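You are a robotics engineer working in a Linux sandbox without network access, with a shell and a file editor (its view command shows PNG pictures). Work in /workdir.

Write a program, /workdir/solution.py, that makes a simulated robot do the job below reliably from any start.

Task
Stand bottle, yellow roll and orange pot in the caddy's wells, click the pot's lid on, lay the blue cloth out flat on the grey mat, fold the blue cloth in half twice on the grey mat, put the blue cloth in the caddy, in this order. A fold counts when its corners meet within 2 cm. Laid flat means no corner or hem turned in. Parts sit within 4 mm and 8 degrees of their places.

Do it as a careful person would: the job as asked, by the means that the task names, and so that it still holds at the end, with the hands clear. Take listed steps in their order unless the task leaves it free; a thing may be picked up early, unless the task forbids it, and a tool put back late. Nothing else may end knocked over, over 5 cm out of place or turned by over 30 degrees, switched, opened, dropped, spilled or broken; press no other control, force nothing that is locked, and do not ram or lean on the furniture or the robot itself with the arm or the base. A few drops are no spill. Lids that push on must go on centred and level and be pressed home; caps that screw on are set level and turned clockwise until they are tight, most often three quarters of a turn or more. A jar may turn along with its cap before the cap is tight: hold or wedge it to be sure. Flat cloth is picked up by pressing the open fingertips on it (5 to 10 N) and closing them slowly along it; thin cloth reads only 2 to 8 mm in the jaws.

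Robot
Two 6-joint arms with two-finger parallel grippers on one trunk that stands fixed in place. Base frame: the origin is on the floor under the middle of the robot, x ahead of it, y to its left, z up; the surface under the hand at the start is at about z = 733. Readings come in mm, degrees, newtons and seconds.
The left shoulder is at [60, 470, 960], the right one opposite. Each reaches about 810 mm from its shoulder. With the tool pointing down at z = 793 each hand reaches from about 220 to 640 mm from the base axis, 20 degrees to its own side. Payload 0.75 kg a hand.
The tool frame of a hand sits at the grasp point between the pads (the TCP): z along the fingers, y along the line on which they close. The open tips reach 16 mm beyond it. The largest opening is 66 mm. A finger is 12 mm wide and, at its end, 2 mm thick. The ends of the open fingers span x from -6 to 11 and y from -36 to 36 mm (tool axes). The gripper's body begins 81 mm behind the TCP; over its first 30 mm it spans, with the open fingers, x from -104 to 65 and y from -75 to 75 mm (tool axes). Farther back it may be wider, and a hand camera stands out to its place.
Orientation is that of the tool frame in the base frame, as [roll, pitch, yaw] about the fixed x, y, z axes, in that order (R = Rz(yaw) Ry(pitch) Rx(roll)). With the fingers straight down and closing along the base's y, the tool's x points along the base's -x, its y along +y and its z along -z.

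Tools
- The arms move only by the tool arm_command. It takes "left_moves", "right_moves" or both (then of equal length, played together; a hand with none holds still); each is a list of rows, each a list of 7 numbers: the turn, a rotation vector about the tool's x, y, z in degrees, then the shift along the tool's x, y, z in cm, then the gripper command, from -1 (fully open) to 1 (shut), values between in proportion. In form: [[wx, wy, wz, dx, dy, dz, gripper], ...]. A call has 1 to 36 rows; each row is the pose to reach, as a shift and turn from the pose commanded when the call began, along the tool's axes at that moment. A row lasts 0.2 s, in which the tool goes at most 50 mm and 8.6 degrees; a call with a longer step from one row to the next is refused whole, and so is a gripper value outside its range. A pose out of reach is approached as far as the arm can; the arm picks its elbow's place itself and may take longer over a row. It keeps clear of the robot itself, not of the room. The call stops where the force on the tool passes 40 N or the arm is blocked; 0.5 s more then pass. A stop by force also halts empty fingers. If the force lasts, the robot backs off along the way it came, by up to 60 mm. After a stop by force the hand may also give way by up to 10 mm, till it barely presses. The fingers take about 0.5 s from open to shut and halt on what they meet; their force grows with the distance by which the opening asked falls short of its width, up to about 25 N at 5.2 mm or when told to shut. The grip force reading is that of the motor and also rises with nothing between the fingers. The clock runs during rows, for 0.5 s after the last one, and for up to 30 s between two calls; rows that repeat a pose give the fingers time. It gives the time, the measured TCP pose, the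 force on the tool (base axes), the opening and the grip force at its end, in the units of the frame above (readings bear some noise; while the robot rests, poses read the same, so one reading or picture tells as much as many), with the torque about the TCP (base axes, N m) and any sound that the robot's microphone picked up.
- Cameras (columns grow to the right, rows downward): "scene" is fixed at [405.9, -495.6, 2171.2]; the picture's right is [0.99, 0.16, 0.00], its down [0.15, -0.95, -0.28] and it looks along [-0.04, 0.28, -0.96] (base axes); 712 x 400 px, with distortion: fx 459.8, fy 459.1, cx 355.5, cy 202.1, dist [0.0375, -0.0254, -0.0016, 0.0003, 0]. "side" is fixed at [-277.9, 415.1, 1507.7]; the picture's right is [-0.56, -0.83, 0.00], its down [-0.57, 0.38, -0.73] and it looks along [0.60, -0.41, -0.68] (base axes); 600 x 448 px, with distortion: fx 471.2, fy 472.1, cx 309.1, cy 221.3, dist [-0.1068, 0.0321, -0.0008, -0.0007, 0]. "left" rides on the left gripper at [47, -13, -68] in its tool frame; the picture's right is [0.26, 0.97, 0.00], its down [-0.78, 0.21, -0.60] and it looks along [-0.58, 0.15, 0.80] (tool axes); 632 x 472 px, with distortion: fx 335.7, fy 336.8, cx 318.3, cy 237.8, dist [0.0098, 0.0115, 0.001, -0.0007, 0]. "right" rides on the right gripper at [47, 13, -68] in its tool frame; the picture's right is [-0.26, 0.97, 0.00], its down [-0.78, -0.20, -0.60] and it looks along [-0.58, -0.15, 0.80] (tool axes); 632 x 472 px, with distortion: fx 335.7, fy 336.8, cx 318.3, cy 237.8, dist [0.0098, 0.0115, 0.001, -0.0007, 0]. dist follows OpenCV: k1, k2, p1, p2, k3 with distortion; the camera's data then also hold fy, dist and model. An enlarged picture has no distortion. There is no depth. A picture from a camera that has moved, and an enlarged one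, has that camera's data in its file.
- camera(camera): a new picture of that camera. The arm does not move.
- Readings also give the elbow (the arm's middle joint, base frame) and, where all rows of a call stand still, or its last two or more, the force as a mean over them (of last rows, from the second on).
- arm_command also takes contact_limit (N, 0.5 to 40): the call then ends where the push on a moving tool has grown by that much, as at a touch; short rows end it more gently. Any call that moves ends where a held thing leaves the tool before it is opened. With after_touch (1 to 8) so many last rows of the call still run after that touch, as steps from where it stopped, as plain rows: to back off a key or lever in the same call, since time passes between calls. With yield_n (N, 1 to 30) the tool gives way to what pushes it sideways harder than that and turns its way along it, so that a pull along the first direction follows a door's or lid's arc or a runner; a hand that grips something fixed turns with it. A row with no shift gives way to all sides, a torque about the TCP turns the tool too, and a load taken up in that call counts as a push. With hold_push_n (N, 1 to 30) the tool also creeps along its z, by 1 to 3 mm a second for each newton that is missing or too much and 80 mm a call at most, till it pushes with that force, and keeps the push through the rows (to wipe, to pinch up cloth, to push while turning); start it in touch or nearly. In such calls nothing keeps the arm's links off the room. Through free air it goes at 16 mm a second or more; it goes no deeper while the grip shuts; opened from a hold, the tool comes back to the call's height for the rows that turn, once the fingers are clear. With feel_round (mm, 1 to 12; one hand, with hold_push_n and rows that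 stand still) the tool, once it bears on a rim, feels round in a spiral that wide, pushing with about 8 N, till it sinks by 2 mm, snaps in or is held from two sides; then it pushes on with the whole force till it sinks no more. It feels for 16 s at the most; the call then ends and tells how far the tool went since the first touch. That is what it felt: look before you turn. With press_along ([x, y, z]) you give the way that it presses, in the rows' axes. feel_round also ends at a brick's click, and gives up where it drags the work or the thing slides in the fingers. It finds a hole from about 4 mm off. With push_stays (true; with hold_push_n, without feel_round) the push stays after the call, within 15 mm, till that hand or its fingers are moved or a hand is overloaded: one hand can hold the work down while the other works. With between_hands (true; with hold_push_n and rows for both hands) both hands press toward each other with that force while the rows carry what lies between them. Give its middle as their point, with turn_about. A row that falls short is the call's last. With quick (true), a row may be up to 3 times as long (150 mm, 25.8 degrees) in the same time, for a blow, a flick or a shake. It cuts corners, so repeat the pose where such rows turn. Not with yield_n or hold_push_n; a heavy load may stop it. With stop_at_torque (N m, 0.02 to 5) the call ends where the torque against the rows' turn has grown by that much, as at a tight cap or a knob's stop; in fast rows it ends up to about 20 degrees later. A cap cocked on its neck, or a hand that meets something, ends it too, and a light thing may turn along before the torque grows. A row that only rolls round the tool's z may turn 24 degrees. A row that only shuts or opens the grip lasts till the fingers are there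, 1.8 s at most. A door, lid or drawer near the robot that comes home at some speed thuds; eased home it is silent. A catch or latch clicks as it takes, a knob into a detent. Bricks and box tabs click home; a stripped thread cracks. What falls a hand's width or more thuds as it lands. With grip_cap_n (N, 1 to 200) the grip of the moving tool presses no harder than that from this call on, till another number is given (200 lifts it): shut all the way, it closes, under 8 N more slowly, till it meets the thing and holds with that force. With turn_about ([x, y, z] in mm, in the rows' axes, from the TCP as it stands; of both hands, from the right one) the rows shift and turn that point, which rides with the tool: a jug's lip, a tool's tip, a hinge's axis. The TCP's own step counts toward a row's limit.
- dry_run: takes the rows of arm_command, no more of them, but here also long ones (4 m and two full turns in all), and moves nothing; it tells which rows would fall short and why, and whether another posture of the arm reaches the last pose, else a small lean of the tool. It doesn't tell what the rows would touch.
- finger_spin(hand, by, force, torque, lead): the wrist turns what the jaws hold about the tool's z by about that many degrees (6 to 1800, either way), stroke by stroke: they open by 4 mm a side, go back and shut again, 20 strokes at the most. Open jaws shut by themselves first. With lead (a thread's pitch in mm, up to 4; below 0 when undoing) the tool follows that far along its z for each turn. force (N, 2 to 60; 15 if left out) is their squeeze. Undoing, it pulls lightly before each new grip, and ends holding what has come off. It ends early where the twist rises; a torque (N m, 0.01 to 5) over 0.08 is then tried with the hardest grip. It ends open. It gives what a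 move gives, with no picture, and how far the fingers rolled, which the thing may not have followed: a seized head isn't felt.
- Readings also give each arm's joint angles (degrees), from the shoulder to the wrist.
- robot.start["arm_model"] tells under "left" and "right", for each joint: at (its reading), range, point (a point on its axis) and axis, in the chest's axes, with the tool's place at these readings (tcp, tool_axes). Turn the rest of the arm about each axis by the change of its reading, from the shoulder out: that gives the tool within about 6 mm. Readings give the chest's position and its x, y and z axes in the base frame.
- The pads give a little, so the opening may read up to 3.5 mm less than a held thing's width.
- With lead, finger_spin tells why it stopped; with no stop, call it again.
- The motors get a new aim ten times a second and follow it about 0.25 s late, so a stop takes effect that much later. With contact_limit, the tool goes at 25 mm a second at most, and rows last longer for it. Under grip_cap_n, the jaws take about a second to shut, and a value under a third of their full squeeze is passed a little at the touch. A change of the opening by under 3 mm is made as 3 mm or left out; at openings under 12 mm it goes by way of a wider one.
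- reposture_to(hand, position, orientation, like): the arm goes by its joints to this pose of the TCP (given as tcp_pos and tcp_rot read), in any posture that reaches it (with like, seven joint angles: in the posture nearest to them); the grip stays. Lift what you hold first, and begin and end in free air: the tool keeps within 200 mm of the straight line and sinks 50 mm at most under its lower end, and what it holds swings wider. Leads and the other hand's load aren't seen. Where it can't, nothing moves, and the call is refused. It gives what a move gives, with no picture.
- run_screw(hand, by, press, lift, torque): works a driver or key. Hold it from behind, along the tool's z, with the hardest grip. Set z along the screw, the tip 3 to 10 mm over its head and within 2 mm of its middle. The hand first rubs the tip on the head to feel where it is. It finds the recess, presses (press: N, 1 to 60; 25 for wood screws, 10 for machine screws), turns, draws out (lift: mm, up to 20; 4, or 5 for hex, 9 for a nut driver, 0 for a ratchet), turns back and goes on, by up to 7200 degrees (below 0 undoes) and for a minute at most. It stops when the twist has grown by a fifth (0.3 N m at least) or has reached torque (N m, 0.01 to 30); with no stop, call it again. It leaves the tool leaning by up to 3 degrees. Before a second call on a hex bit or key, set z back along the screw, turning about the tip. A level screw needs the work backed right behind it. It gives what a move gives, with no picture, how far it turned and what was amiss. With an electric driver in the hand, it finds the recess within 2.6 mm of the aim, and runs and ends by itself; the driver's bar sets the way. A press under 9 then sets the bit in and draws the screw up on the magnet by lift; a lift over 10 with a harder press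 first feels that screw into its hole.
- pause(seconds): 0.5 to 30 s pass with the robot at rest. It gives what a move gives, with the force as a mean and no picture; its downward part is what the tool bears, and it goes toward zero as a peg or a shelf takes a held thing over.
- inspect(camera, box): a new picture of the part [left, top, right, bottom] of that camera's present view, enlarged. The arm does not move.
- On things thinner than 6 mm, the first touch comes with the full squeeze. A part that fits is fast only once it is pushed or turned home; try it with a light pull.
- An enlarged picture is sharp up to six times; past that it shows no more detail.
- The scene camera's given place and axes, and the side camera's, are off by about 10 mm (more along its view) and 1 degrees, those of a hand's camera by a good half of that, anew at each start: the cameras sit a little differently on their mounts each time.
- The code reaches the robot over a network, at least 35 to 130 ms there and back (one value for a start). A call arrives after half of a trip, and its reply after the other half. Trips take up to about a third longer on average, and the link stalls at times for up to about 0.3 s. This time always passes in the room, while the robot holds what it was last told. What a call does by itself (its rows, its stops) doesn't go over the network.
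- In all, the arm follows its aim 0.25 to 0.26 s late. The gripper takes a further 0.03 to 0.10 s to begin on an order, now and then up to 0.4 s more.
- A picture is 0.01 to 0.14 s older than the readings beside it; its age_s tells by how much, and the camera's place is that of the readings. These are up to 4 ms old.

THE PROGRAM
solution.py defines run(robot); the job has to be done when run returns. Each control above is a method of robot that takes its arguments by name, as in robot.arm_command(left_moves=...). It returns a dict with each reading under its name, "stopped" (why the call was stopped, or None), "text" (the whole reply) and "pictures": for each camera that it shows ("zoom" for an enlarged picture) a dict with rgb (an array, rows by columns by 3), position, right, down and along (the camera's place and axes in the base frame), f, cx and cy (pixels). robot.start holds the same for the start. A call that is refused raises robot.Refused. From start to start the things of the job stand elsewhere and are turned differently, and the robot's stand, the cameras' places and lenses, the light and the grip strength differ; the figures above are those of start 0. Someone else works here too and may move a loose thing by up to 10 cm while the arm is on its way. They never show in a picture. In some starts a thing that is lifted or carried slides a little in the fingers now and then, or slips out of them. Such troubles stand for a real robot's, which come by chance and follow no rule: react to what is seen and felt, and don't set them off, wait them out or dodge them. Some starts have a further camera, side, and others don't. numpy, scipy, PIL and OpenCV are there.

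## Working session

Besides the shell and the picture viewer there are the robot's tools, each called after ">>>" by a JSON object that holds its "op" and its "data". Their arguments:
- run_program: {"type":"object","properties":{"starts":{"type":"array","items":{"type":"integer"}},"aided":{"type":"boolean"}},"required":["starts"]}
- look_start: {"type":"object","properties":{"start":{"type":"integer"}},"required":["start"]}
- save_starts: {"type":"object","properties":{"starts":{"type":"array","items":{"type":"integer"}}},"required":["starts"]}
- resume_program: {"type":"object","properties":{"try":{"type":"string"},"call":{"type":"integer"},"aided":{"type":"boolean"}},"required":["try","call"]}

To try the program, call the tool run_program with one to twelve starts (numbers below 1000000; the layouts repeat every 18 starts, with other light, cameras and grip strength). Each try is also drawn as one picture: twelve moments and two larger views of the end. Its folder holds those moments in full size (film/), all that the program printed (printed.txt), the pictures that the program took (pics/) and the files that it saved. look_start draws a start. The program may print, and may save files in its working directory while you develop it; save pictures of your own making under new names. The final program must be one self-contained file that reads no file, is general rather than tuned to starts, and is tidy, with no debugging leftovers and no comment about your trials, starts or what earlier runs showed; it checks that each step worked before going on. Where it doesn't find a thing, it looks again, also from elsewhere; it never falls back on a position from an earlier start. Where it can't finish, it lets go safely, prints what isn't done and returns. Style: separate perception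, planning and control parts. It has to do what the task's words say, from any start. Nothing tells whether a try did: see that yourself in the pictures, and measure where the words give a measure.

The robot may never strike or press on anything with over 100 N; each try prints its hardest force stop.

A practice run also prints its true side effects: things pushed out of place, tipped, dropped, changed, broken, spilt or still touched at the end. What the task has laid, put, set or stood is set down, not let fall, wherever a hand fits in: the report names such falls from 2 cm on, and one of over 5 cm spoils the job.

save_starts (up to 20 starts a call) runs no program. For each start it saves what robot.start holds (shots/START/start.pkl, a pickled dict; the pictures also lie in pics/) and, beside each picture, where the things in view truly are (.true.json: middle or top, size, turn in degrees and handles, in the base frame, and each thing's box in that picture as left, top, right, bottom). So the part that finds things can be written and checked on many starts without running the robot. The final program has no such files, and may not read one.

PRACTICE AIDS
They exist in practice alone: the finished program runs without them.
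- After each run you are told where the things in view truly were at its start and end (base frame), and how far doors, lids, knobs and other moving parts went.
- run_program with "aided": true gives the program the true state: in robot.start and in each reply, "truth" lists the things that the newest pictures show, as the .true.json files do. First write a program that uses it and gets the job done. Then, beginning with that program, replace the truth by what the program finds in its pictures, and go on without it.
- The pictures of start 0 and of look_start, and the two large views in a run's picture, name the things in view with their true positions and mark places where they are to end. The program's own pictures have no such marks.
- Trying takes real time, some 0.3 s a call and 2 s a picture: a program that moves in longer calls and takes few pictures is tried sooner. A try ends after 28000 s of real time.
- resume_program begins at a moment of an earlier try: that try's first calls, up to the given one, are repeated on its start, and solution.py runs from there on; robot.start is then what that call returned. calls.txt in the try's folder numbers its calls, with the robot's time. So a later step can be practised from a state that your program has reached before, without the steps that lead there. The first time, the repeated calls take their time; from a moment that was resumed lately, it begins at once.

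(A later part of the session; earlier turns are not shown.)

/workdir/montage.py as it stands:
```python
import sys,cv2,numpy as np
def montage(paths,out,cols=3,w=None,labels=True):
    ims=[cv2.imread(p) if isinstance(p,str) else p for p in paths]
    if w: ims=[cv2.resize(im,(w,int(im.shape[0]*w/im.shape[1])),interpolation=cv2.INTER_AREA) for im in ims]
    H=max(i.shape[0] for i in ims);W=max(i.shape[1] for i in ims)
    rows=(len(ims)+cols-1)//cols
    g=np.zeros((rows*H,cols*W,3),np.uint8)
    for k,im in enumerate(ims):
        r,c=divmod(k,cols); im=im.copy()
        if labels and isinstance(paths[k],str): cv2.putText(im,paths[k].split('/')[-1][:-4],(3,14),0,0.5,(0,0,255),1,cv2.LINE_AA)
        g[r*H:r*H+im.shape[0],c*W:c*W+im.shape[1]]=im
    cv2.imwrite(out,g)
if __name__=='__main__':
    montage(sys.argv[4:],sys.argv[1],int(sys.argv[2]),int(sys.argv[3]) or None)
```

View /workdir/pics/m.png

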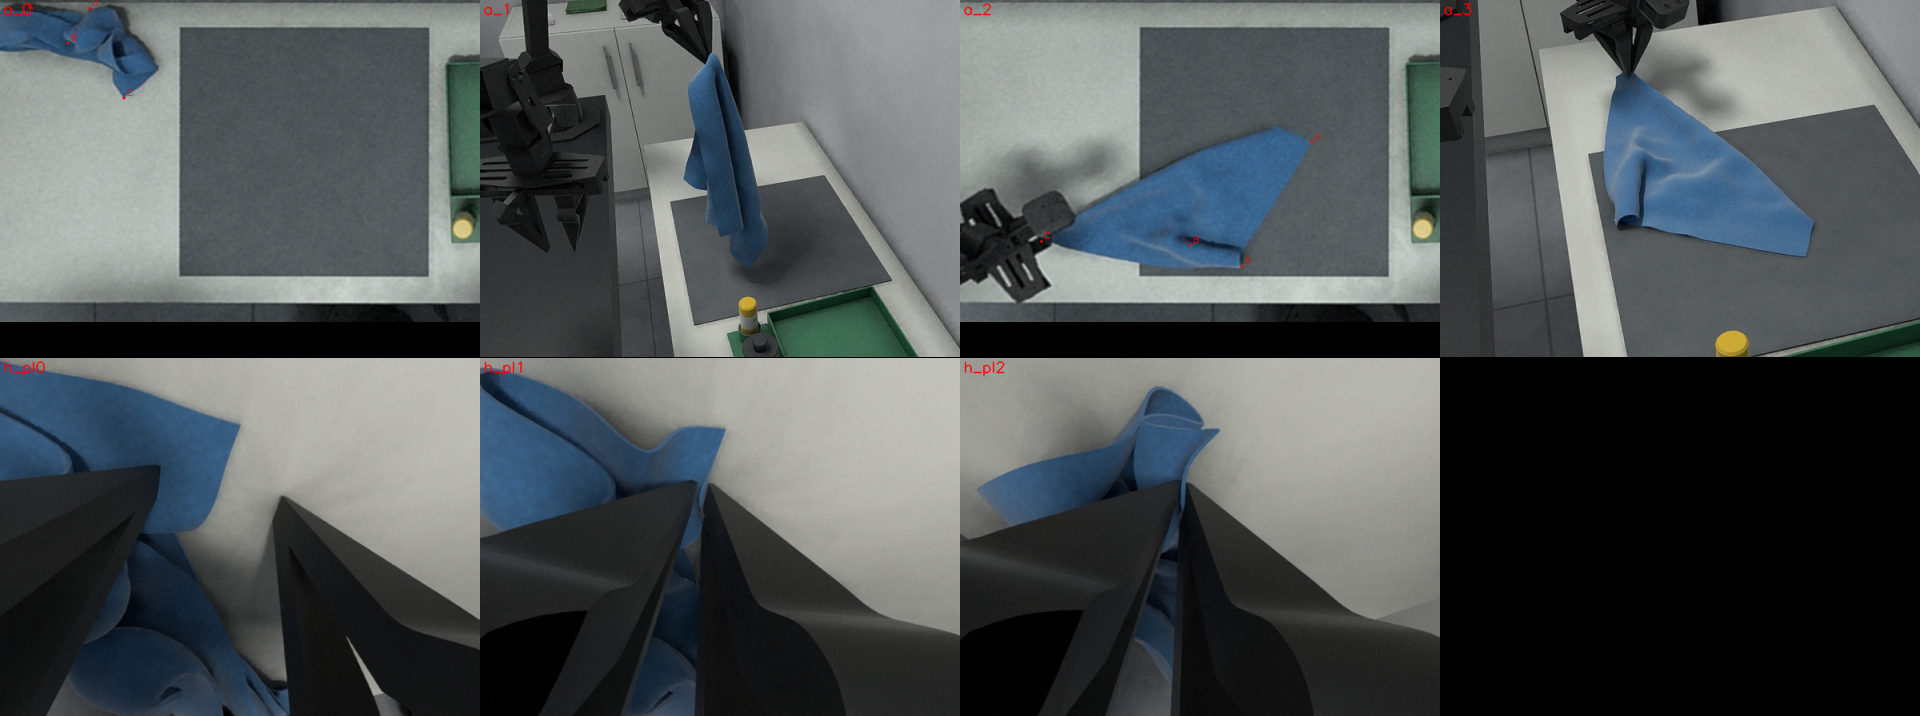

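```bash
cd /workdir; wc -l src/*.py dev/hooks.py dev/cl.py; cat src/00_head.py src/10_geometry.py
```

```text
   31 src/00_head.py
  206 src/10_geometry.py
  176 src/20_views.py
   49 src/22_colour.py
  170 src/25_calibration.py
  236 src/27_parts.py
  175 src/40_planning.py
  206 src/50_control.py
   62 src/60_setup.py
  323 src/70_parts.py
  108 dev/hooks.py
   55 dev/cl.py
 1797 total
"""Pack the cleaning caddy.

The bottle, the roll and the pot are stood in their wells, the lid is clicked on,
and the cloth is spread on the mat, folded twice and laid in the caddy's tray.
Lengths are in mm, angles in degrees, forces in N.
"""
import itertools
import math

import cv2
import numpy as np
from scipy import ndimage
from scipy.optimize import least_squares
from scipy.spatial.transform import Rotation

TABLE_Z = 730.0
MAT_Z = 733.0
MAT_SIDE = 370.0
TIP_REACH = 16.0
TIPS = np.array([1.1, 0.0, TIP_REACH])
PADS = np.array([1.1, 0.0, 8.0])
FULL_OPENING = 66.0
# Cuts through a finger, in tool axes: z, least and greatest x, least and greatest distance from the jaw's face.
FINGER_SECTIONS = ((TIP_REACH, -4, 6.2, 0, 2), (1, -9.3, 9.1, 0.5, 9.5), (-14, -14.5, 12, 1, 17),
                   (-30, -20.5, 15, 2, 23), (-45, -26, 18, 3, 28))


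class Failure(Exception):
    """A step that could not be done."""


# =============================================================================
# Geometry
# =============================================================================

UP = np.array([0.0, 0.0, 1.0])
FINGERS_DOWN = np.diag([-1.0, 1.0, -1.0])


def norm(v):
    return float(np.linalg.norm(v))


def unit(v):
    v = np.asarray(v, float)
    return v / max(norm(v), 1e-9)


def wrap(angle):
    return (angle + 180.0) % 360.0 - 180.0


def bearing(v):
    return math.degrees(math.atan2(v[1], v[0]))


def heading(angle):
    return np.array([math.cos(math.radians(angle)), math.sin(math.radians(angle))])


def left_of(v):
    return np.array([-v[1], v[0]])


def at_height(xy, z):
    """One point or an array of points of the plan, put at height z."""
    xy = np.asarray(xy, float)[..., :2]
    return np.concatenate([xy, np.broadcast_to(z, xy.shape[:-1])[..., None]], -1)


def rotation(vector):
    """Rotation matrix of a rotation vector in degrees."""
    return cv2.Rodrigues(np.radians(np.asarray(vector, float)))[0]


def rotation_vector(matrix):
    return Rotation.from_matrix(matrix).as_rotvec(degrees=True)


def swing(start, end):
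    """The least rotation that takes one direction to another."""
    axis = np.cross(start, end)
    return rotation(unit(axis) * math.degrees(math.atan2(norm(axis), np.dot(start, end))))


def tilt(pose):
    return math.degrees(math.acos(np.clip(pose[2, 2], -1, 1)))


def frame(position=(0, 0, 0), axes=None):
    pose = np.eye(4)
    pose[:3, 3] = position
    if axes is not None:
        pose[:3, :3] = axes
    return pose


def inverse(pose):
    return frame(-pose[:3, :3].T @ pose[:3, 3], pose[:3, :3].T)


def apply(pose, points):
    return np.asarray(points, float) @ pose[:3, :3].T + pose[:3, 3]


def shifted(pose, shift):
    return frame(pose[:3, 3] + shift, pose[:3, :3])


def nudged(pose, change):
    """The pose shifted by change[:3] and turned in place by change[3:]."""
    return frame(pose[:3, 3] + change[:3], rotation(change[3:]) @ pose[:3, :3])


def plan_pose(xy, yaw, z=0.0):
    return frame(at_height(xy, z), rotation(yaw * UP))


def hand_pose(position, yaw, lean=(0.0, 0.0)):
    """Fingers down and turned by yaw, then swung by |lean| degrees to point along lean."""
    return frame(position, rotation([lean[1], -lean[0], 0.0]) @ rotation(yaw * UP) @ FINGERS_DOWN)


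def yaw_and_lean(pose):
    """The inverse of hand_pose."""
    along = pose[:3, 2]
    lean = unit(along[:2]) * math.degrees(math.atan2(norm(along[:2]), -along[2]))
    level = rotation([lean[1], -lean[0], 0.0]).T @ pose[:3, :3]
    return bearing(-level[:2, 0]), lean


def pose_gap(a, b):
    return norm(a[:3, 3] - b[:3, 3]), norm(rotation_vector(a[:3, :3].T @ b[:3, :3]))


def blend(a, b, share):
    turn = rotation(share * rotation_vector(b[:3, :3] @ a[:3, :3].T))
    return frame(a[:3, 3] + share * (b[:3, 3] - a[:3, 3]), turn @ a[:3, :3])


def rectangle(half_x, half_y):
    return np.array([[half_x, half_y], [-half_x, half_y], [-half_x, -half_y], [half_x, -half_y]], float)


def plan_grid(low, high, step):
    """Points of the plan; the first index runs along x, the second along y."""
    return np.stack(np.meshgrid(np.arange(low[0], high[0], step), np.arange(low[1], high[1], step), indexing="ij"), -1)


def box_points(xs, ys, zs, step):
    axes = [np.linspace(low, high, 1 + math.ceil(abs(high - low) / step)) for low, high in (xs, ys, zs)]
    return np.array(list(itertools.product(*axes)))


class Kinematics:
    """One arm's joint chain, with the offsets by which its motors misread it."""

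    JOINTS = [0, 1, 3, 4, 5, 6]

    def __init__(self, model, chest):
        self.rest = np.array(model["at"], float)[self.JOINTS]
        self.limits = np.array(model["range"], float)[self.JOINTS]
        self.points = apply(chest, model["point"])[self.JOINTS]
        self.axes = np.array([unit(chest[:3, :3] @ model["axis"][j]) for j in self.JOINTS])
        tool_axes = Rotation.from_matrix(np.array(model["tool_axes"]).T).as_matrix()
        self.tool = chest @ frame(model["tcp"], tool_axes)
        self.shoulder, self.elbow, self.wrist = self.points[[1, 2, 4]]
        self.upper = norm(self.elbow - self.shoulder)
        self.fore = norm(self.wrist - self.elbow)
        self.hand = norm(self.tool[:3, 3] - self.wrist)
        self.rest_angles = self._link_angles(self.tool)
        self.signs = np.array([np.sign(self.axes[0, 2]), 1, 1,
                               np.sign(self.axes[3] @ (self.wrist - self.elbow)), 1,
                               np.sign(self.axes[5] @ self.tool[:3, 2])])
        self.joint_offsets = np.zeros(6)
        self.base_offset = np.zeros(3)

    def forward(self, joints):
        pose = np.eye(4)
        for axis, point, angle in zip(self.axes, self.points, joints - self.rest):
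            turn = rotation(axis * angle)
            pose = pose @ frame(point - turn @ point, turn)
        return pose @ self.tool

    def _link_angles(self, pose):
        """Azimuth, shoulder, elbow, forearm roll, wrist bend and tool roll, elbow up."""
        reach = pose[:3, 3] - self.hand * pose[:3, 2] - self.shoulder
        span = min(norm(reach), self.upper + self.fore - 1e-6)
        azimuth = bearing(reach)
        rise = math.degrees(math.atan2(reach[2], norm(reach[:2])))
        opening = math.degrees(math.acos(np.clip(
            (self.upper ** 2 + span ** 2 - self.fore ** 2) / (2 * self.upper * span), -1, 1)))
        bend = 180 - math.degrees(math.acos(np.clip(
            (self.upper ** 2 + self.fore ** 2 - span ** 2) / (2 * self.upper * self.fore), -1, 1)))
        forearm = rotation(azimuth * UP) @ rotation([0, bend - rise - opening, 0])
        wrist = forearm.T @ pose[:3, :3]
        along = wrist[:, 2]
        roll = math.degrees(math.atan2(along[1], -along[2]))
        pitch = math.degrees(math.acos(np.clip(along[0], -1, 1)))
        if abs(roll) > 110:
            roll, pitch = wrap(roll + 180), -pitch
        rest = (rotation([roll, 0, 0]) @ rotation([0, pitch, 0])).T @ wrist
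        spin = math.degrees(math.atan2(rest[2, 1], rest[1, 1]))
        return np.array([azimuth, -rise - opening, bend, roll, pitch, spin])

    def solve(self, pose):
        """Joint angles that truly put the tool at the pose."""
        angles = self._link_angles(shifted(pose, -self.base_offset))
        return wrap(self.rest + self.signs * (angles - self.rest_angles))

    def shoulder_to_wrist(self, pose):
        return pose[:3, 3] - self.hand * pose[:3, 2] - self.base_offset - self.shoulder

    def slack(self, pose):
        """How far the wrist is from the stretched arm's length, in mm."""
        return self.upper + self.fore - norm(self.shoulder_to_wrist(pose))

    def reaches(self, pose, slack=10.0):
        if self.slack(pose) < slack:
            return False
        joints = self.solve(pose) - self.joint_offsets
        return bool(np.all(joints > self.limits[:, 0] + 4) and np.all(joints < self.limits[:, 1] - 4))

    def azimuth(self, point):
        return bearing(np.asarray(point)[:2] - self.shoulder[:2])

    def true_pose(self, read_pose, joints):
        drift = self.forward(joints + self.joint_offsets) @ inverse(self.forward(joints))
        return shifted(drift @ read_pose, self.base_offset)

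    def motor_pose(self, pose, lead=0.0):
        """The pose to command for the given true one, with the joints led on by some degrees."""
        joints = self.solve(pose)
        drift = self.forward(joints - self.joint_offsets + lead) @ inverse(self.forward(joints))
        return drift @ shifted(pose, -self.base_offset)
```

```bash
cd /workdir; cat src/50_control.py src/60_setup.py
```

```text
# =============================================================================
# Control: arms and cameras
# =============================================================================

class Arm:
    """What is known of one arm: its model, its last readings and what it was last told."""

    def __init__(self, name, start):
        self.name, self.side = name, 1 if name == "left" else -1
        chest = frame(start["chest position"], np.array(start["chest axes"], float).T)
        self.kinematics = Kinematics(start["arm_model"][name], chest)
        self.read(start)
        self.start_afresh(self.read_pose)
        self.aim_opening = min(self.opening, FULL_OPENING)
        self.mount = inverse(self.read_pose) @ given_pose(start["pictures"][name])

    def read(self, reply):
        axes = Rotation.from_euler("xyz", reply[self.name + "_tcp_rot"], degrees=True).as_matrix()
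        self.read_pose = frame(reply[self.name + "_tcp_pos"], axes)
        self.joints = np.array(reply[self.name + "_joint angles"], float)[Kinematics.JOINTS]
        self.opening = float(reply[self.name + "_gripper_width"])
        self.force = np.array(reply.get(self.name + "_mean force", reply[self.name + "_wrist_force"]), float)

    @property
    def pose(self):
        return self.kinematics.true_pose(self.read_pose, self.joints)

    @property
    def position(self):
        return self.pose[:3, 3]

    @property
    def tips(self):
        return apply(self.pose, TIPS)

    def start_afresh(self, command):
        """The motors have been given a new aim by something else than rows."""
        self.command, self.aim = command, self.pose
        self.drive, self.bias = np.zeros(6), np.zeros(6)

    def next_command(self, pose):
        """The command that takes the tool on to the pose, each joint led by what friction holds it back."""
        solve = self.kinematics.solve
        self.drive = np.clip(self.drive + wrap(solve(pose) - solve(self.aim)) / 0.12, -1, 1)
        self.aim = pose
        lever = norm(self.kinematics.shoulder_to_wrist(pose)[:2])
        friction = np.array([0.24, 0.08 + 0.001 * lever, 0.3, 0.12, 0.04, 0.26])
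        return self.kinematics.motor_pose(pose, self.drive * friction + self.bias)

    def learn_sag(self):
        """In free air, what the tool lacks of its aim is added to the commands to come."""
        error = wrap(self.kinematics.solve(self.aim) - self.kinematics.solve(self.pose))
        self.bias, self.aim = np.clip(self.bias + error, -2.5, 2.5), self.pose

    def between(self, start, end, share):
        """A pose on the straight way, turning the way that keeps the wrist within its range."""
        (yaw0, lean0), (yaw1, lean1) = yaw_and_lean(start), yaw_and_lean(end)
        yaw0, yaw1 = (self.unwound(yaw, pose) for yaw, pose in ((yaw0, start), (yaw1, end)))
        return hand_pose(start[:3, 3] + share * (end[:3, 3] - start[:3, 3]),
                         yaw0 + share * (yaw1 - yaw0), lean0 + share * (lean1 - lean0))

    def unwound(self, yaw, pose):
        azimuth = self.kinematics.azimuth(pose[:3, 3] - self.kinematics.hand * pose[:3, 2])
        return azimuth + wrap(yaw - azimuth)


class Rig:
    """The robot's controls, in true poses of the base frame."""

    ROWS = 36

    def __init__(self, robot):
        self.robot = robot
        self.left, self.right = Arm("left", robot.start), Arm("right", robot.start)
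        self.arms = (self.left, self.right)
        self.fixed_views = {name: View(picture) for name, picture in robot.start["pictures"].items()
                            if name in ("scene", "side")}
        self.heard = ""

    def other(self, arm):
        return self.right if arm is self.left else self.left

    def _take(self, reply):
        self.reply = reply
        self.heard += " ".join(line for line in reply["text"].lower().splitlines() if line.startswith("heard"))
        for arm in self.arms:
            arm.read(reply)
        return reply

    def play(self, tracks, pressing=False, **options):
        """Play rows of (pose, opening) for each arm; False if the robot cut them short."""
        rows = self._within_row_limits({arm: [(arm.next_command(pose), opening) for pose, opening in track]
                                        for arm, track in tracks.items()})
        for first in range(0, len(next(iter(rows.values()))), self.ROWS):
            moves = {}
            for arm, commands in rows.items():
                part = commands[first:first + self.ROWS]
                moves[arm.name + "_moves"] = [self._row(arm.command, *row) for row in part]
                arm.command, arm.aim_opening = part[-1]
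            reply = self._take(self.robot.arm_command(**moves, **options))
            if reply["stopped"] or "out of reach" in reply["text"]:
                for arm in tracks:
                    arm.start_afresh(arm.read_pose)
                return False
        for arm in tracks:
            if "hold_push_n" in options:
                arm.start_afresh(arm.read_pose)
            elif not pressing:
                arm.learn_sag()
        return True

    @staticmethod
    def _within_row_limits(rows):
        short = {arm: [] for arm in rows}
        for k in range(len(next(iter(rows.values())))):
            steps = {arm: (rows[arm][k - 1][0] if k else arm.command, *rows[arm][k]) for arm in rows}
            count = max(1, math.ceil(max(max(np.divide(pose_gap(a, b), (48.0, 8.3))) for a, b, _ in steps.values())))
            for arm, (a, b, opening) in steps.items():
                short[arm] += [(blend(a, b, (n + 1) / count), opening) for n in range(count)]
        return short

    def reposture(self, arm, pose):
        """Go to the pose by the joints, ending elbow up with the wrist unflipped."""
        command = arm.kinematics.motor_pose(pose)
        like = np.insert(arm.kinematics.solve(pose), 2, 0.0)
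        angles = Rotation.from_matrix(command[:3, :3]).as_euler("xyz", degrees=True)
        self._take(self.robot.reposture_to(hand=arm.name, position=command[:3, 3].tolist(),
                                           orientation=angles.tolist(), like=like.tolist()))
        arm.start_afresh(command)

    @staticmethod
    def _row(origin, command, opening):
        step = inverse(origin) @ command
        grip = float(np.clip(1 - 2 * opening / FULL_OPENING, -1, 1))
        return [*map(float, rotation_vector(step[:3, :3])), *map(float, step[:3, 3] / 10), grip]

    def move(self, ways, speed=200.0, opening=None, rest=0, **options):
        """Move arms together along straight lines through equally many poses each."""
        ways = {arm: [arm.aim] + (way if isinstance(way, list) else [way]) for arm, way in ways.items()}
        tracks = {arm: [] for arm in ways}
        for leg in range(len(next(iter(ways.values()))) - 1):
            rows = 0
            for arm, way in ways.items():
                start, end = way[leg], way[leg + 1]
                quarters = [arm.between(start, end, share) for share in np.linspace(0, 1, 5)]
                distance, angle = 4 * np.max([pose_gap(a, b) for a, b in zip(quarters, quarters[1:])], 0)
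                rows = max(rows, math.ceil(distance / (0.2 * speed) - 1e-6), math.ceil(angle / 7.0 - 1e-3))
            for arm, way in ways.items():
                width = arm.aim_opening if opening is None else opening
                tracks[arm] += [(arm.between(way[leg], way[leg + 1], (k + 1) / rows), width) for k in range(rows)]
        for arm, way in ways.items():
            tracks[arm] += [(way[-1], arm.aim_opening if opening is None else opening)] * (rest + (not tracks[arm]))
        return self.play(tracks, **options)

    def settle(self, goals, tolerance=1.0, tries=4):
        """Work off what friction and sag leave between the tools and their goals."""
        for _ in range(tries):
            ways = {arm: goal for arm, goal in goals.items()
                    if max(np.divide(pose_gap(arm.pose, goal), (1.0, 0.6))) > tolerance}
            if not ways or not self.move(ways, speed=60, rest=2):
                break

    def go(self, arm, way, tolerance=None, **options):
        done = self.move({arm: way}, **options)
        if done and tolerance:
            self.settle({arm: way[-1] if isinstance(way, list) else way}, tolerance)
        return done

    def travel(self, goals, height=905.0, **options):
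        """Take the tools to their goals over the top of all that stands on the table."""
        ways = {}
        for arm, goal in goals.items():
            ends = [within_reach(arm, shifted(pose, UP * max(0.0, height - pose[2, 3]))) for pose in (arm.aim, goal)]
            ways[arm] = ends + [goal]
        return self.move(ways, **options)

    def set_opening(self, arms, opening, rows=1, **options):
        """Bring the jaws to the opening, over so many rows."""
        return self.play({arm: [(arm.aim, width) for width in np.linspace(arm.aim_opening, opening, rows + 1)[1:]]
                          for arm in arms}, **options)

    def pause(self, seconds):
        self._take(self.robot.pause(seconds=seconds))

    def hand_view(self, arm):
        view = View(self.robot.camera(camera=arm.name)["pictures"][arm.name], arm.pose @ arm.mount)
        hide_fingers(view, arm.pose, arm.opening)
        return view

    def glimpse(self, arm):
        picture = self.robot.camera(camera=arm.name)["pictures"][arm.name]
        return Glimpse(View(picture), arm.read_pose, arm.joints, arm.opening)

    def overview(self, camera="scene"):
        return View(self.robot.camera(camera=camera)["pictures"][camera], self.fixed_views[camera].pose)

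    def close_up(self, points, camera="scene"):
        """An enlarged picture from a fixed camera of the part that holds the points."""
        whole = self.fixed_views[camera]
        pixels = whole.project(points)
        low = np.clip(pixels.min(0) - 3, 0, whole.size - 20)
        high = np.clip(pixels.max(0) + 3, low + 20, whole.size)
        reply = self.robot.inspect(camera=camera, box=[int(v) for v in (*low, *high)])
        return View(reply["pictures"]["zoom"], whole.pose)


# =============================================================================
# Control: getting ready
# =============================================================================

def park_pose(arm):
    """Folded back over the robot's own stand, out of the fixed cameras' way."""
    return hand_pose([150.0, arm.side * 215.0, 1010.0], -arm.side * 75.0)


def park(rig, arms=None):
    goals = {arm: park_pose(arm) for arm in arms or rig.arms if pose_gap(arm.aim, park_pose(arm))[0] > 30}
    if goals:
        rig.travel(goals)


def gauge_poses(arm, mat):
    """Poses, as varied as the work's, from which the hand's camera sees the mat's edges."""
    poses = []
    for x, y, z, yaw, lean, towards in ((-150, 150, 985, 0, 0, 0), (-70, 200, 930, -75, 5, 0),
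                                        (-30, 120, 880, -115, 25, -20), (-10, 40, 950, 0, 30, 10),
                                        (-90, 10, 900, 75, 15, -20), (-140, 60, 850, 35, 0, 0)):
        position = at_height(mat.point(x, arm.side * y), z)
        azimuth = arm.kinematics.azimuth(position)
        pose = hand_pose(position, azimuth + arm.side * yaw, lean * heading(azimuth + arm.side * towards))
        while arm.kinematics.slack(pose) < 25:
            pose = shifted(pose, at_height(-10 * heading(azimuth), 0))
        poses.append(pose)
    return poses


def calibrate(rig):
    """Find the mat, and gauge both arms and the fixed cameras on it."""
    park(rig)
    mat = find_mat(rig.overview())
    if mat is None:
        raise Failure("the grey mat was not found")
    gauges = []
    for arm in rig.arms:
        glimpses = []
        for pose in gauge_poses(arm, mat):
            rig.go(arm, pose, speed=200, opening=FULL_OPENING, rest=2)
            glimpses.append(rig.glimpse(arm))
        park(rig, [arm])
        gauges.append(ArmGauge(arm.kinematics, arm.mount, glimpses))
    mounts, mat, shares = fit_arms(gauges, mat)
    if min(shares) < 0.5:
        raise Failure("the arms could not be gauged on the mat")
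    for arm, mount in zip(rig.arms, mounts):
        arm.mount, arm.aim = mount, arm.pose
    for camera, whole in list(rig.fixed_views.items()):
        view = rig.close_up(np.concatenate([mat.corners + d for d in at_height(rectangle(35, 35), 0)]), camera)
        rough = find_mat(view)
        fit = rough and fit_fixed_camera(view, rough, 40.0)
        if fit:
            whole.pose = mat.pose @ inverse(fit[1].pose) @ fit[0]
        elif camera == "scene":
            raise Failure("the scene camera could not be gauged on the mat")
        else:
            del rig.fixed_views[camera]
    return mat
```

```bash
cd /workdir; cat dev/hooks.py dev/cl.py dev/e20.py; cat last.sh build.py
```

```text
import pickle, time, os, builtins
np.set_printoptions(precision=1, suppress=True, linewidth=170)
_log = None
def log(*a):
    global _log
    if _log is None: _log = open('log.txt', 'w')
    builtins.print(*a, file=_log, flush=True)
class Spy:
    def __init__(s, robot, start=None):
        s._r = robot; s.start = start or robot.start; s.Refused = robot.Refused; s.truth = robot.start.get('truth'); s.n = 0; s.t0 = time.time(); s.rec = []
    def __getattr__(s, name):
        f = getattr(s._r, name)
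        def g(**k):
            r = f(**k); s.n += 1; s.last = r; s.rec.append((name, k, {a: b for a, b in r.items() if a not in ('pictures', 'truth')}))
            if r.get('truth'): s.truth = r['truth']
            pass
            extra = [l for l in r['text'].splitlines() if name not in ('camera', 'inspect', 'dry_run') and not l.startswith(('time', 'left_', 'right_', 'chest', 'left joints', 'right joints', 'stops so far'))]
            if extra: log('   [text]', s.n, extra)
            return r
        return g
    def thing(s, name):
        t = [t for t in s.truth if t['name'] == name]
        return t[0] if t else None
def save_state(rig, name='state', **more):
    robot, rig.robot = rig.robot, None
    st = dict(arms=[(a.kinematics.joint_offsets, a.kinematics.base_offset, a.mount, a.command, a.aim_opening, a.aim, a.drive, a.bias) for a in rig.arms],
              fixed={k: v.pose for k, v in rig.fixed_views.items()}, start=robot.start, n=robot.n, more=more)
    rig.robot = robot
    pickle.dump(st, open(name + '.pkl', 'wb')); log('saved', name, 'at call', robot.n, 'real', round(time.time() - robot.t0))
def load_state(robot, path):
    st = pickle.load(open(path, 'rb')); now = robot.start
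    spy = Spy(robot, st['start']); spy.n = st['n']; rig = Rig(spy)
    for a, v in zip(rig.arms, st['arms']):
        a.kinematics.joint_offsets, a.kinematics.base_offset, a.mount, a.command, a.aim_opening, a.aim, a.drive, a.bias = v
    for k in list(rig.fixed_views):
        if k in st['fixed']: rig.fixed_views[k].pose = st['fixed'][k]
        else: del rig.fixed_views[k]
    rig.pause(0.5)
    return rig, st['more']
def save_view(view, name):
    cv2.imwrite(name + '.png', view.rgb[..., ::-1].astype(np.uint8))
    pickle.dump({k: v for k, v in view.__dict__.items() if k in ('focal', 'centre', 'distortion', 'pose', 'size', 'hidden')}, open(name + '.view', 'wb'))
def corners(rig, mat):
    """true cloth corners in the program's frame"""
    rig.close_up(at_height(np.array([[230,-300],[720,-300],[720,480],[230,480.]]),733))
    c = rig.robot.thing('blue cloth'); m = [t for t in rig.robot.start['truth'] if t['name'] == 'grey mat'][0]
    return apply(mat.pose @ inverse(plan_pose(m['top'], 0)), c['own_corners']), c['lies_open']
def reach_pose(arm, p, closing, slack=15, prefer=None):
    best = None
    for yaw in (closing - 90, closing + 90):
        for lean in range(0, 46, 3):
            for sg in (1,):
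                T = hand_pose(p, yaw, sg * lean * heading(yaw))
                if arm.kinematics.reaches(T, slack):
                    cost = lean + 0.1 * abs(wrap(yaw - (arm.kinematics.azimuth(p) if prefer is None else prefer)))
                    if best is None or cost < best[0]: best = (cost, T)
def air_pose(arm, p, yaw=None, least=0, slack=15):
    az = arm.kinematics.azimuth(p)
    for lean in range(least, 100, 2):
        T = hand_pose(p, az if yaw is None else yaw, lean * heading(az))
        if arm.kinematics.reaches(T, slack): return T
    raise Failure('no air pose %s' % p)
def tip_pose(T):
    return shifted(T, -TIP_REACH * T[:3, 2])
def st(arm): return (arm.name, 'tip', apply(arm.pose, [0, 0, 16]), 'F', arm.force, 'open', arm.opening)
def pinch(rig, spots, opening=40, depth=9, rows=6, tag=None):
    Ts = {}
    for a, (p, closing) in spots.items():
        T = reach_pose(a, at_height(p, 749), closing); Ts[a] = tip_pose(frame(at_height(p, 733), T[:3, :3]))
    rig.move({a: [shifted(a.aim, UP * max(0, 830 - a.aim[2, 3])), shifted(T, UP * 90), shifted(T, UP * 22)] for a, T in Ts.items()}, opening=opening)
    rig.settle({a: shifted(T, UP * 22) for a, T in Ts.items()}, 1.5)
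    rig.move({a: shifted(a.aim, -UP * (22 + depth)) for a, T in Ts.items()}, speed=50)
    for a in Ts:
        log('  pressed', st(a), 'want', spots[a][0], 'lean', norm(yaw_and_lean(Ts[a])[1]))
        if tag: save_view(rig.hand_view(a), tag + '0' + a.name)
    rig.set_opening(list(Ts), 0, rows=rows)
    rig.move({a: shifted(T, UP * 40) for a, T in Ts.items()}, speed=80)
    for a in Ts:
        log('  lifted', st(a))
        if tag: save_view(rig.hand_view(a), tag + '1' + a.name)
    return Ts
def down_pose(arm, p, yaw=None, slack=15):
    az = arm.kinematics.azimuth(p)
    for lean in range(0, 100, 2):
        T = tip_pose(hand_pose(p, az if yaw is None else yaw, lean * heading(az)))
        if arm.kinematics.reaches(T, slack): return T
    raise Failure('no pose %s' % p)
def shot(rig, mat, name, pad=30):
    save_view(rig.close_up(np.concatenate([mat.corners + d for d in at_height(rectangle(pad, pad), 0)])), name)
def trace(rig, save=True):
    """log prints and fits, and save every hand view"""
    g = globals(); g['print'] = lambda *a: log(rig.robot.n, *a)
    old = rig.hand_view
    def hv(arm):
        v = old(arm)
        if save: save_view(v, 'h%03d' % rig.robot.n)
        return v
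    rig.hand_view = hv
def wrap_log(owner, name, fmt):
    g = globals(); old = g[name] if owner is None else getattr(owner, name)
    def f(*a, **k):
        r = old(*a, **k); t = fmt(r, *a)
        if t is not None: log('     .' + name, *t)
        return r
    if owner is None: g[name] = f
    else: setattr(owner, name, f)
def plan_shot(rig, mat, name, low=None, high=None, z=735):
    low = np.array([225, mat.centre[1]-260]) if low is None else np.array(low); high = np.array([mat.centre[0]+225, mat.centre[1]+450]) if high is None else np.array(high)
    v = rig.close_up(box_points((low[0],high[0]),(low[1],high[1]),(730,760),1000)); save_view(v, 'v_'+name)
    P = plan_grid(low, high, 1.0); px = v.project(at_height(P, z)).astype(np.float32)
    im = cv2.remap(v.rgb, px[...,0], px[...,1], cv2.INTER_CUBIC)
    c = rig.robot.thing('blue cloth'); m = [t for t in rig.robot.start['truth'] if t['name'] == 'grey mat'][0]
    C = apply(mat.pose @ inverse(plan_pose(m['top'], 0)), c['own_corners'])
    im = np.ascontiguousarray(im[::-1, ::-1]).clip(0,255).astype(np.uint8)
    for k, q in enumerate(C):
        q2 = v.on_plane(v.project(q), z); u = (int(high[1]-q2[1]), int(high[0]-q2[0])); cv2.circle(im, u, 2, (255,0,0), -1); cv2.putText(im, 'ABCD'[k], (u[0]+4,u[1]-4), 0, .45, (255,0,0), 1)
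    cv2.imwrite('a_'+name+'.png', im[...,::-1]); log(name, C.astype(int).tolist(), c['lies_open'], 'sides', np.linalg.norm(C-np.roll(C,1,0),axis=1).round())
    return C
def side_shot(rig, name, pts, cam='side'):
    if cam in rig.fixed_views: save_view(rig.close_up(pts, cam), 'a_'+name)
def tips_pose(p, axes): return frame(p - axes @ TIPS, axes)
def pinch_pose(arm, xy, closing, z=733, slack=12):
    best = None
    for yaw in (closing - 90, closing + 90):
        for lean in sorted(range(-36, 37, 3), key=abs):
            T = tips_pose(at_height(xy, z), hand_pose((0,0,0), yaw, lean*heading(yaw))[:3,:3])
            if arm.kinematics.reaches(T, slack):
                cost = abs(lean) + 0.1*abs(wrap(yaw - arm.kinematics.azimuth(xy)))
                if best is None or cost < best[0]: best = (cost, T)
                break
def press(rig, Ts, force=7):
    depth = {a: 2.0 for a in Ts}
    for k in range(5):
        rig.move({a: shifted(T, -UP*depth[a]) for a, T in Ts.items()}, speed=40, rest=2, pressing=True)
        if all(a.force[2] > force - 2 for a in Ts): break
        for a in Ts: depth[a] += np.clip((force - a.force[2]) / 1.3, 0, 5)
    return depth
def pinch(rig, spots, opening=40, force=7, rows=8, tag=None, lift=40):
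    Ts = {a: pinch_pose(a, p, c) for a, (p, c) in spots.items()}
    rig.travel({a: shifted(T, UP*25) for a, T in Ts.items()}, opening=opening, height=860)
    rig.settle({a: shifted(T, UP*12) for a, T in Ts.items()}, 1.5)
    d = press(rig, Ts, force)
    for a in Ts:
        log('  pressed', a.name, a.tips, 'want', np.array(spots[a][0])[:2], 'F', a.force, 'depth %.1f lean %d' % (d[a], norm(yaw_and_lean(Ts[a])[1])))
        if tag: save_view(rig.hand_view(a), 'h_'+tag+a.name[0]+'0')
    rig.set_opening(list(Ts), 0, rows=rows, pressing=True)
    if tag:
        for a in Ts: save_view(rig.hand_view(a), 'h_'+tag+a.name[0]+'1')
    rig.move({a: shifted(T, UP*lift) for a, T in Ts.items()}, speed=80, rest=1)
    for a in Ts:
        log('  lifted', a.name, 'open', a.opening)
        if tag: save_view(rig.hand_view(a), 'h_'+tag+a.name[0]+'2')
    return Ts
def hold_pose(arm, p, yaw, slack=15):
    az = arm.kinematics.azimuth(p)
    for lean in range(0, 100, 2):
        T = tips_pose(np.array(p, float), hand_pose((0,0,0), yaw, lean*heading(az))[:3,:3])
        if arm.kinematics.reaches(T, slack): return T
    raise Failure('no pose %s' % p)
def yaw_of(arm): return yaw_and_lean(arm.aim)[0]
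exec(open('/workdir/dev/cl.py').read())
def run(robot):
    rig,more=load_state(robot,'/workdir/runs/022_start2/stowed.pkl');mat=Mat(*more['mat']);L,R=rig.arms
    C=plan_shot(rig,mat,'0')
    k=C[:,0].argmin();inw=unit(C[:,:2].mean(0)-C[k,:2])
    pinch(rig,{L:(C[k,:2]+22*inw,bearing(inw)+90)},tag='p')
    y=yaw_of(L)
    rig.go(L,[hold_pose(L,(480,300,1000),y),hold_pose(L,(400,200,1130),y),hold_pose(L,(380,-40,1130),-60)],speed=200,rest=5)
    side_shot(rig,'1',box_points((250,500),(-200,150),(730,1150),1000))
    rig.go(L,[hold_pose(L,(380,-40,1080),-60),hold_pose(L,(370,120,880),-60),hold_pose(L,(360,330,760),-60)],speed=150,rest=3)
    C=plan_shot(rig,mat,'2');side_shot(rig,'3',box_points((250,500),(-100,400),(730,800),1000))
    save_state(rig,mat=(mat.centre,mat.yaw),caddy=more['caddy'])
d=$(ls -d /workdir/runs/* | tail -1); echo $d; cut -c1-${W:-220} $d/log.txt | tail -${N:-70}; tail -5 $d/printed.txt | cut -c1-300
f=$(ls $d/${1:-a}*.png 2>/dev/null); [ -n "$f" ] && python3 /workdir/montage.py /workdir/pics/m.png ${2:-3} ${3:-500} $f
import glob,sys
src=''.join(open(f).read() for f in sorted(glob.glob('/workdir/src/*.py')))
open('/workdir/dev/sol.py','w').write(src)
if len(sys.argv)>1:
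    src+=open('/workdir/dev/hooks.py').read()+open(sys.argv[1]).read()
open('/workdir/solution.py','w').write(src.rstrip()+'\n')
```

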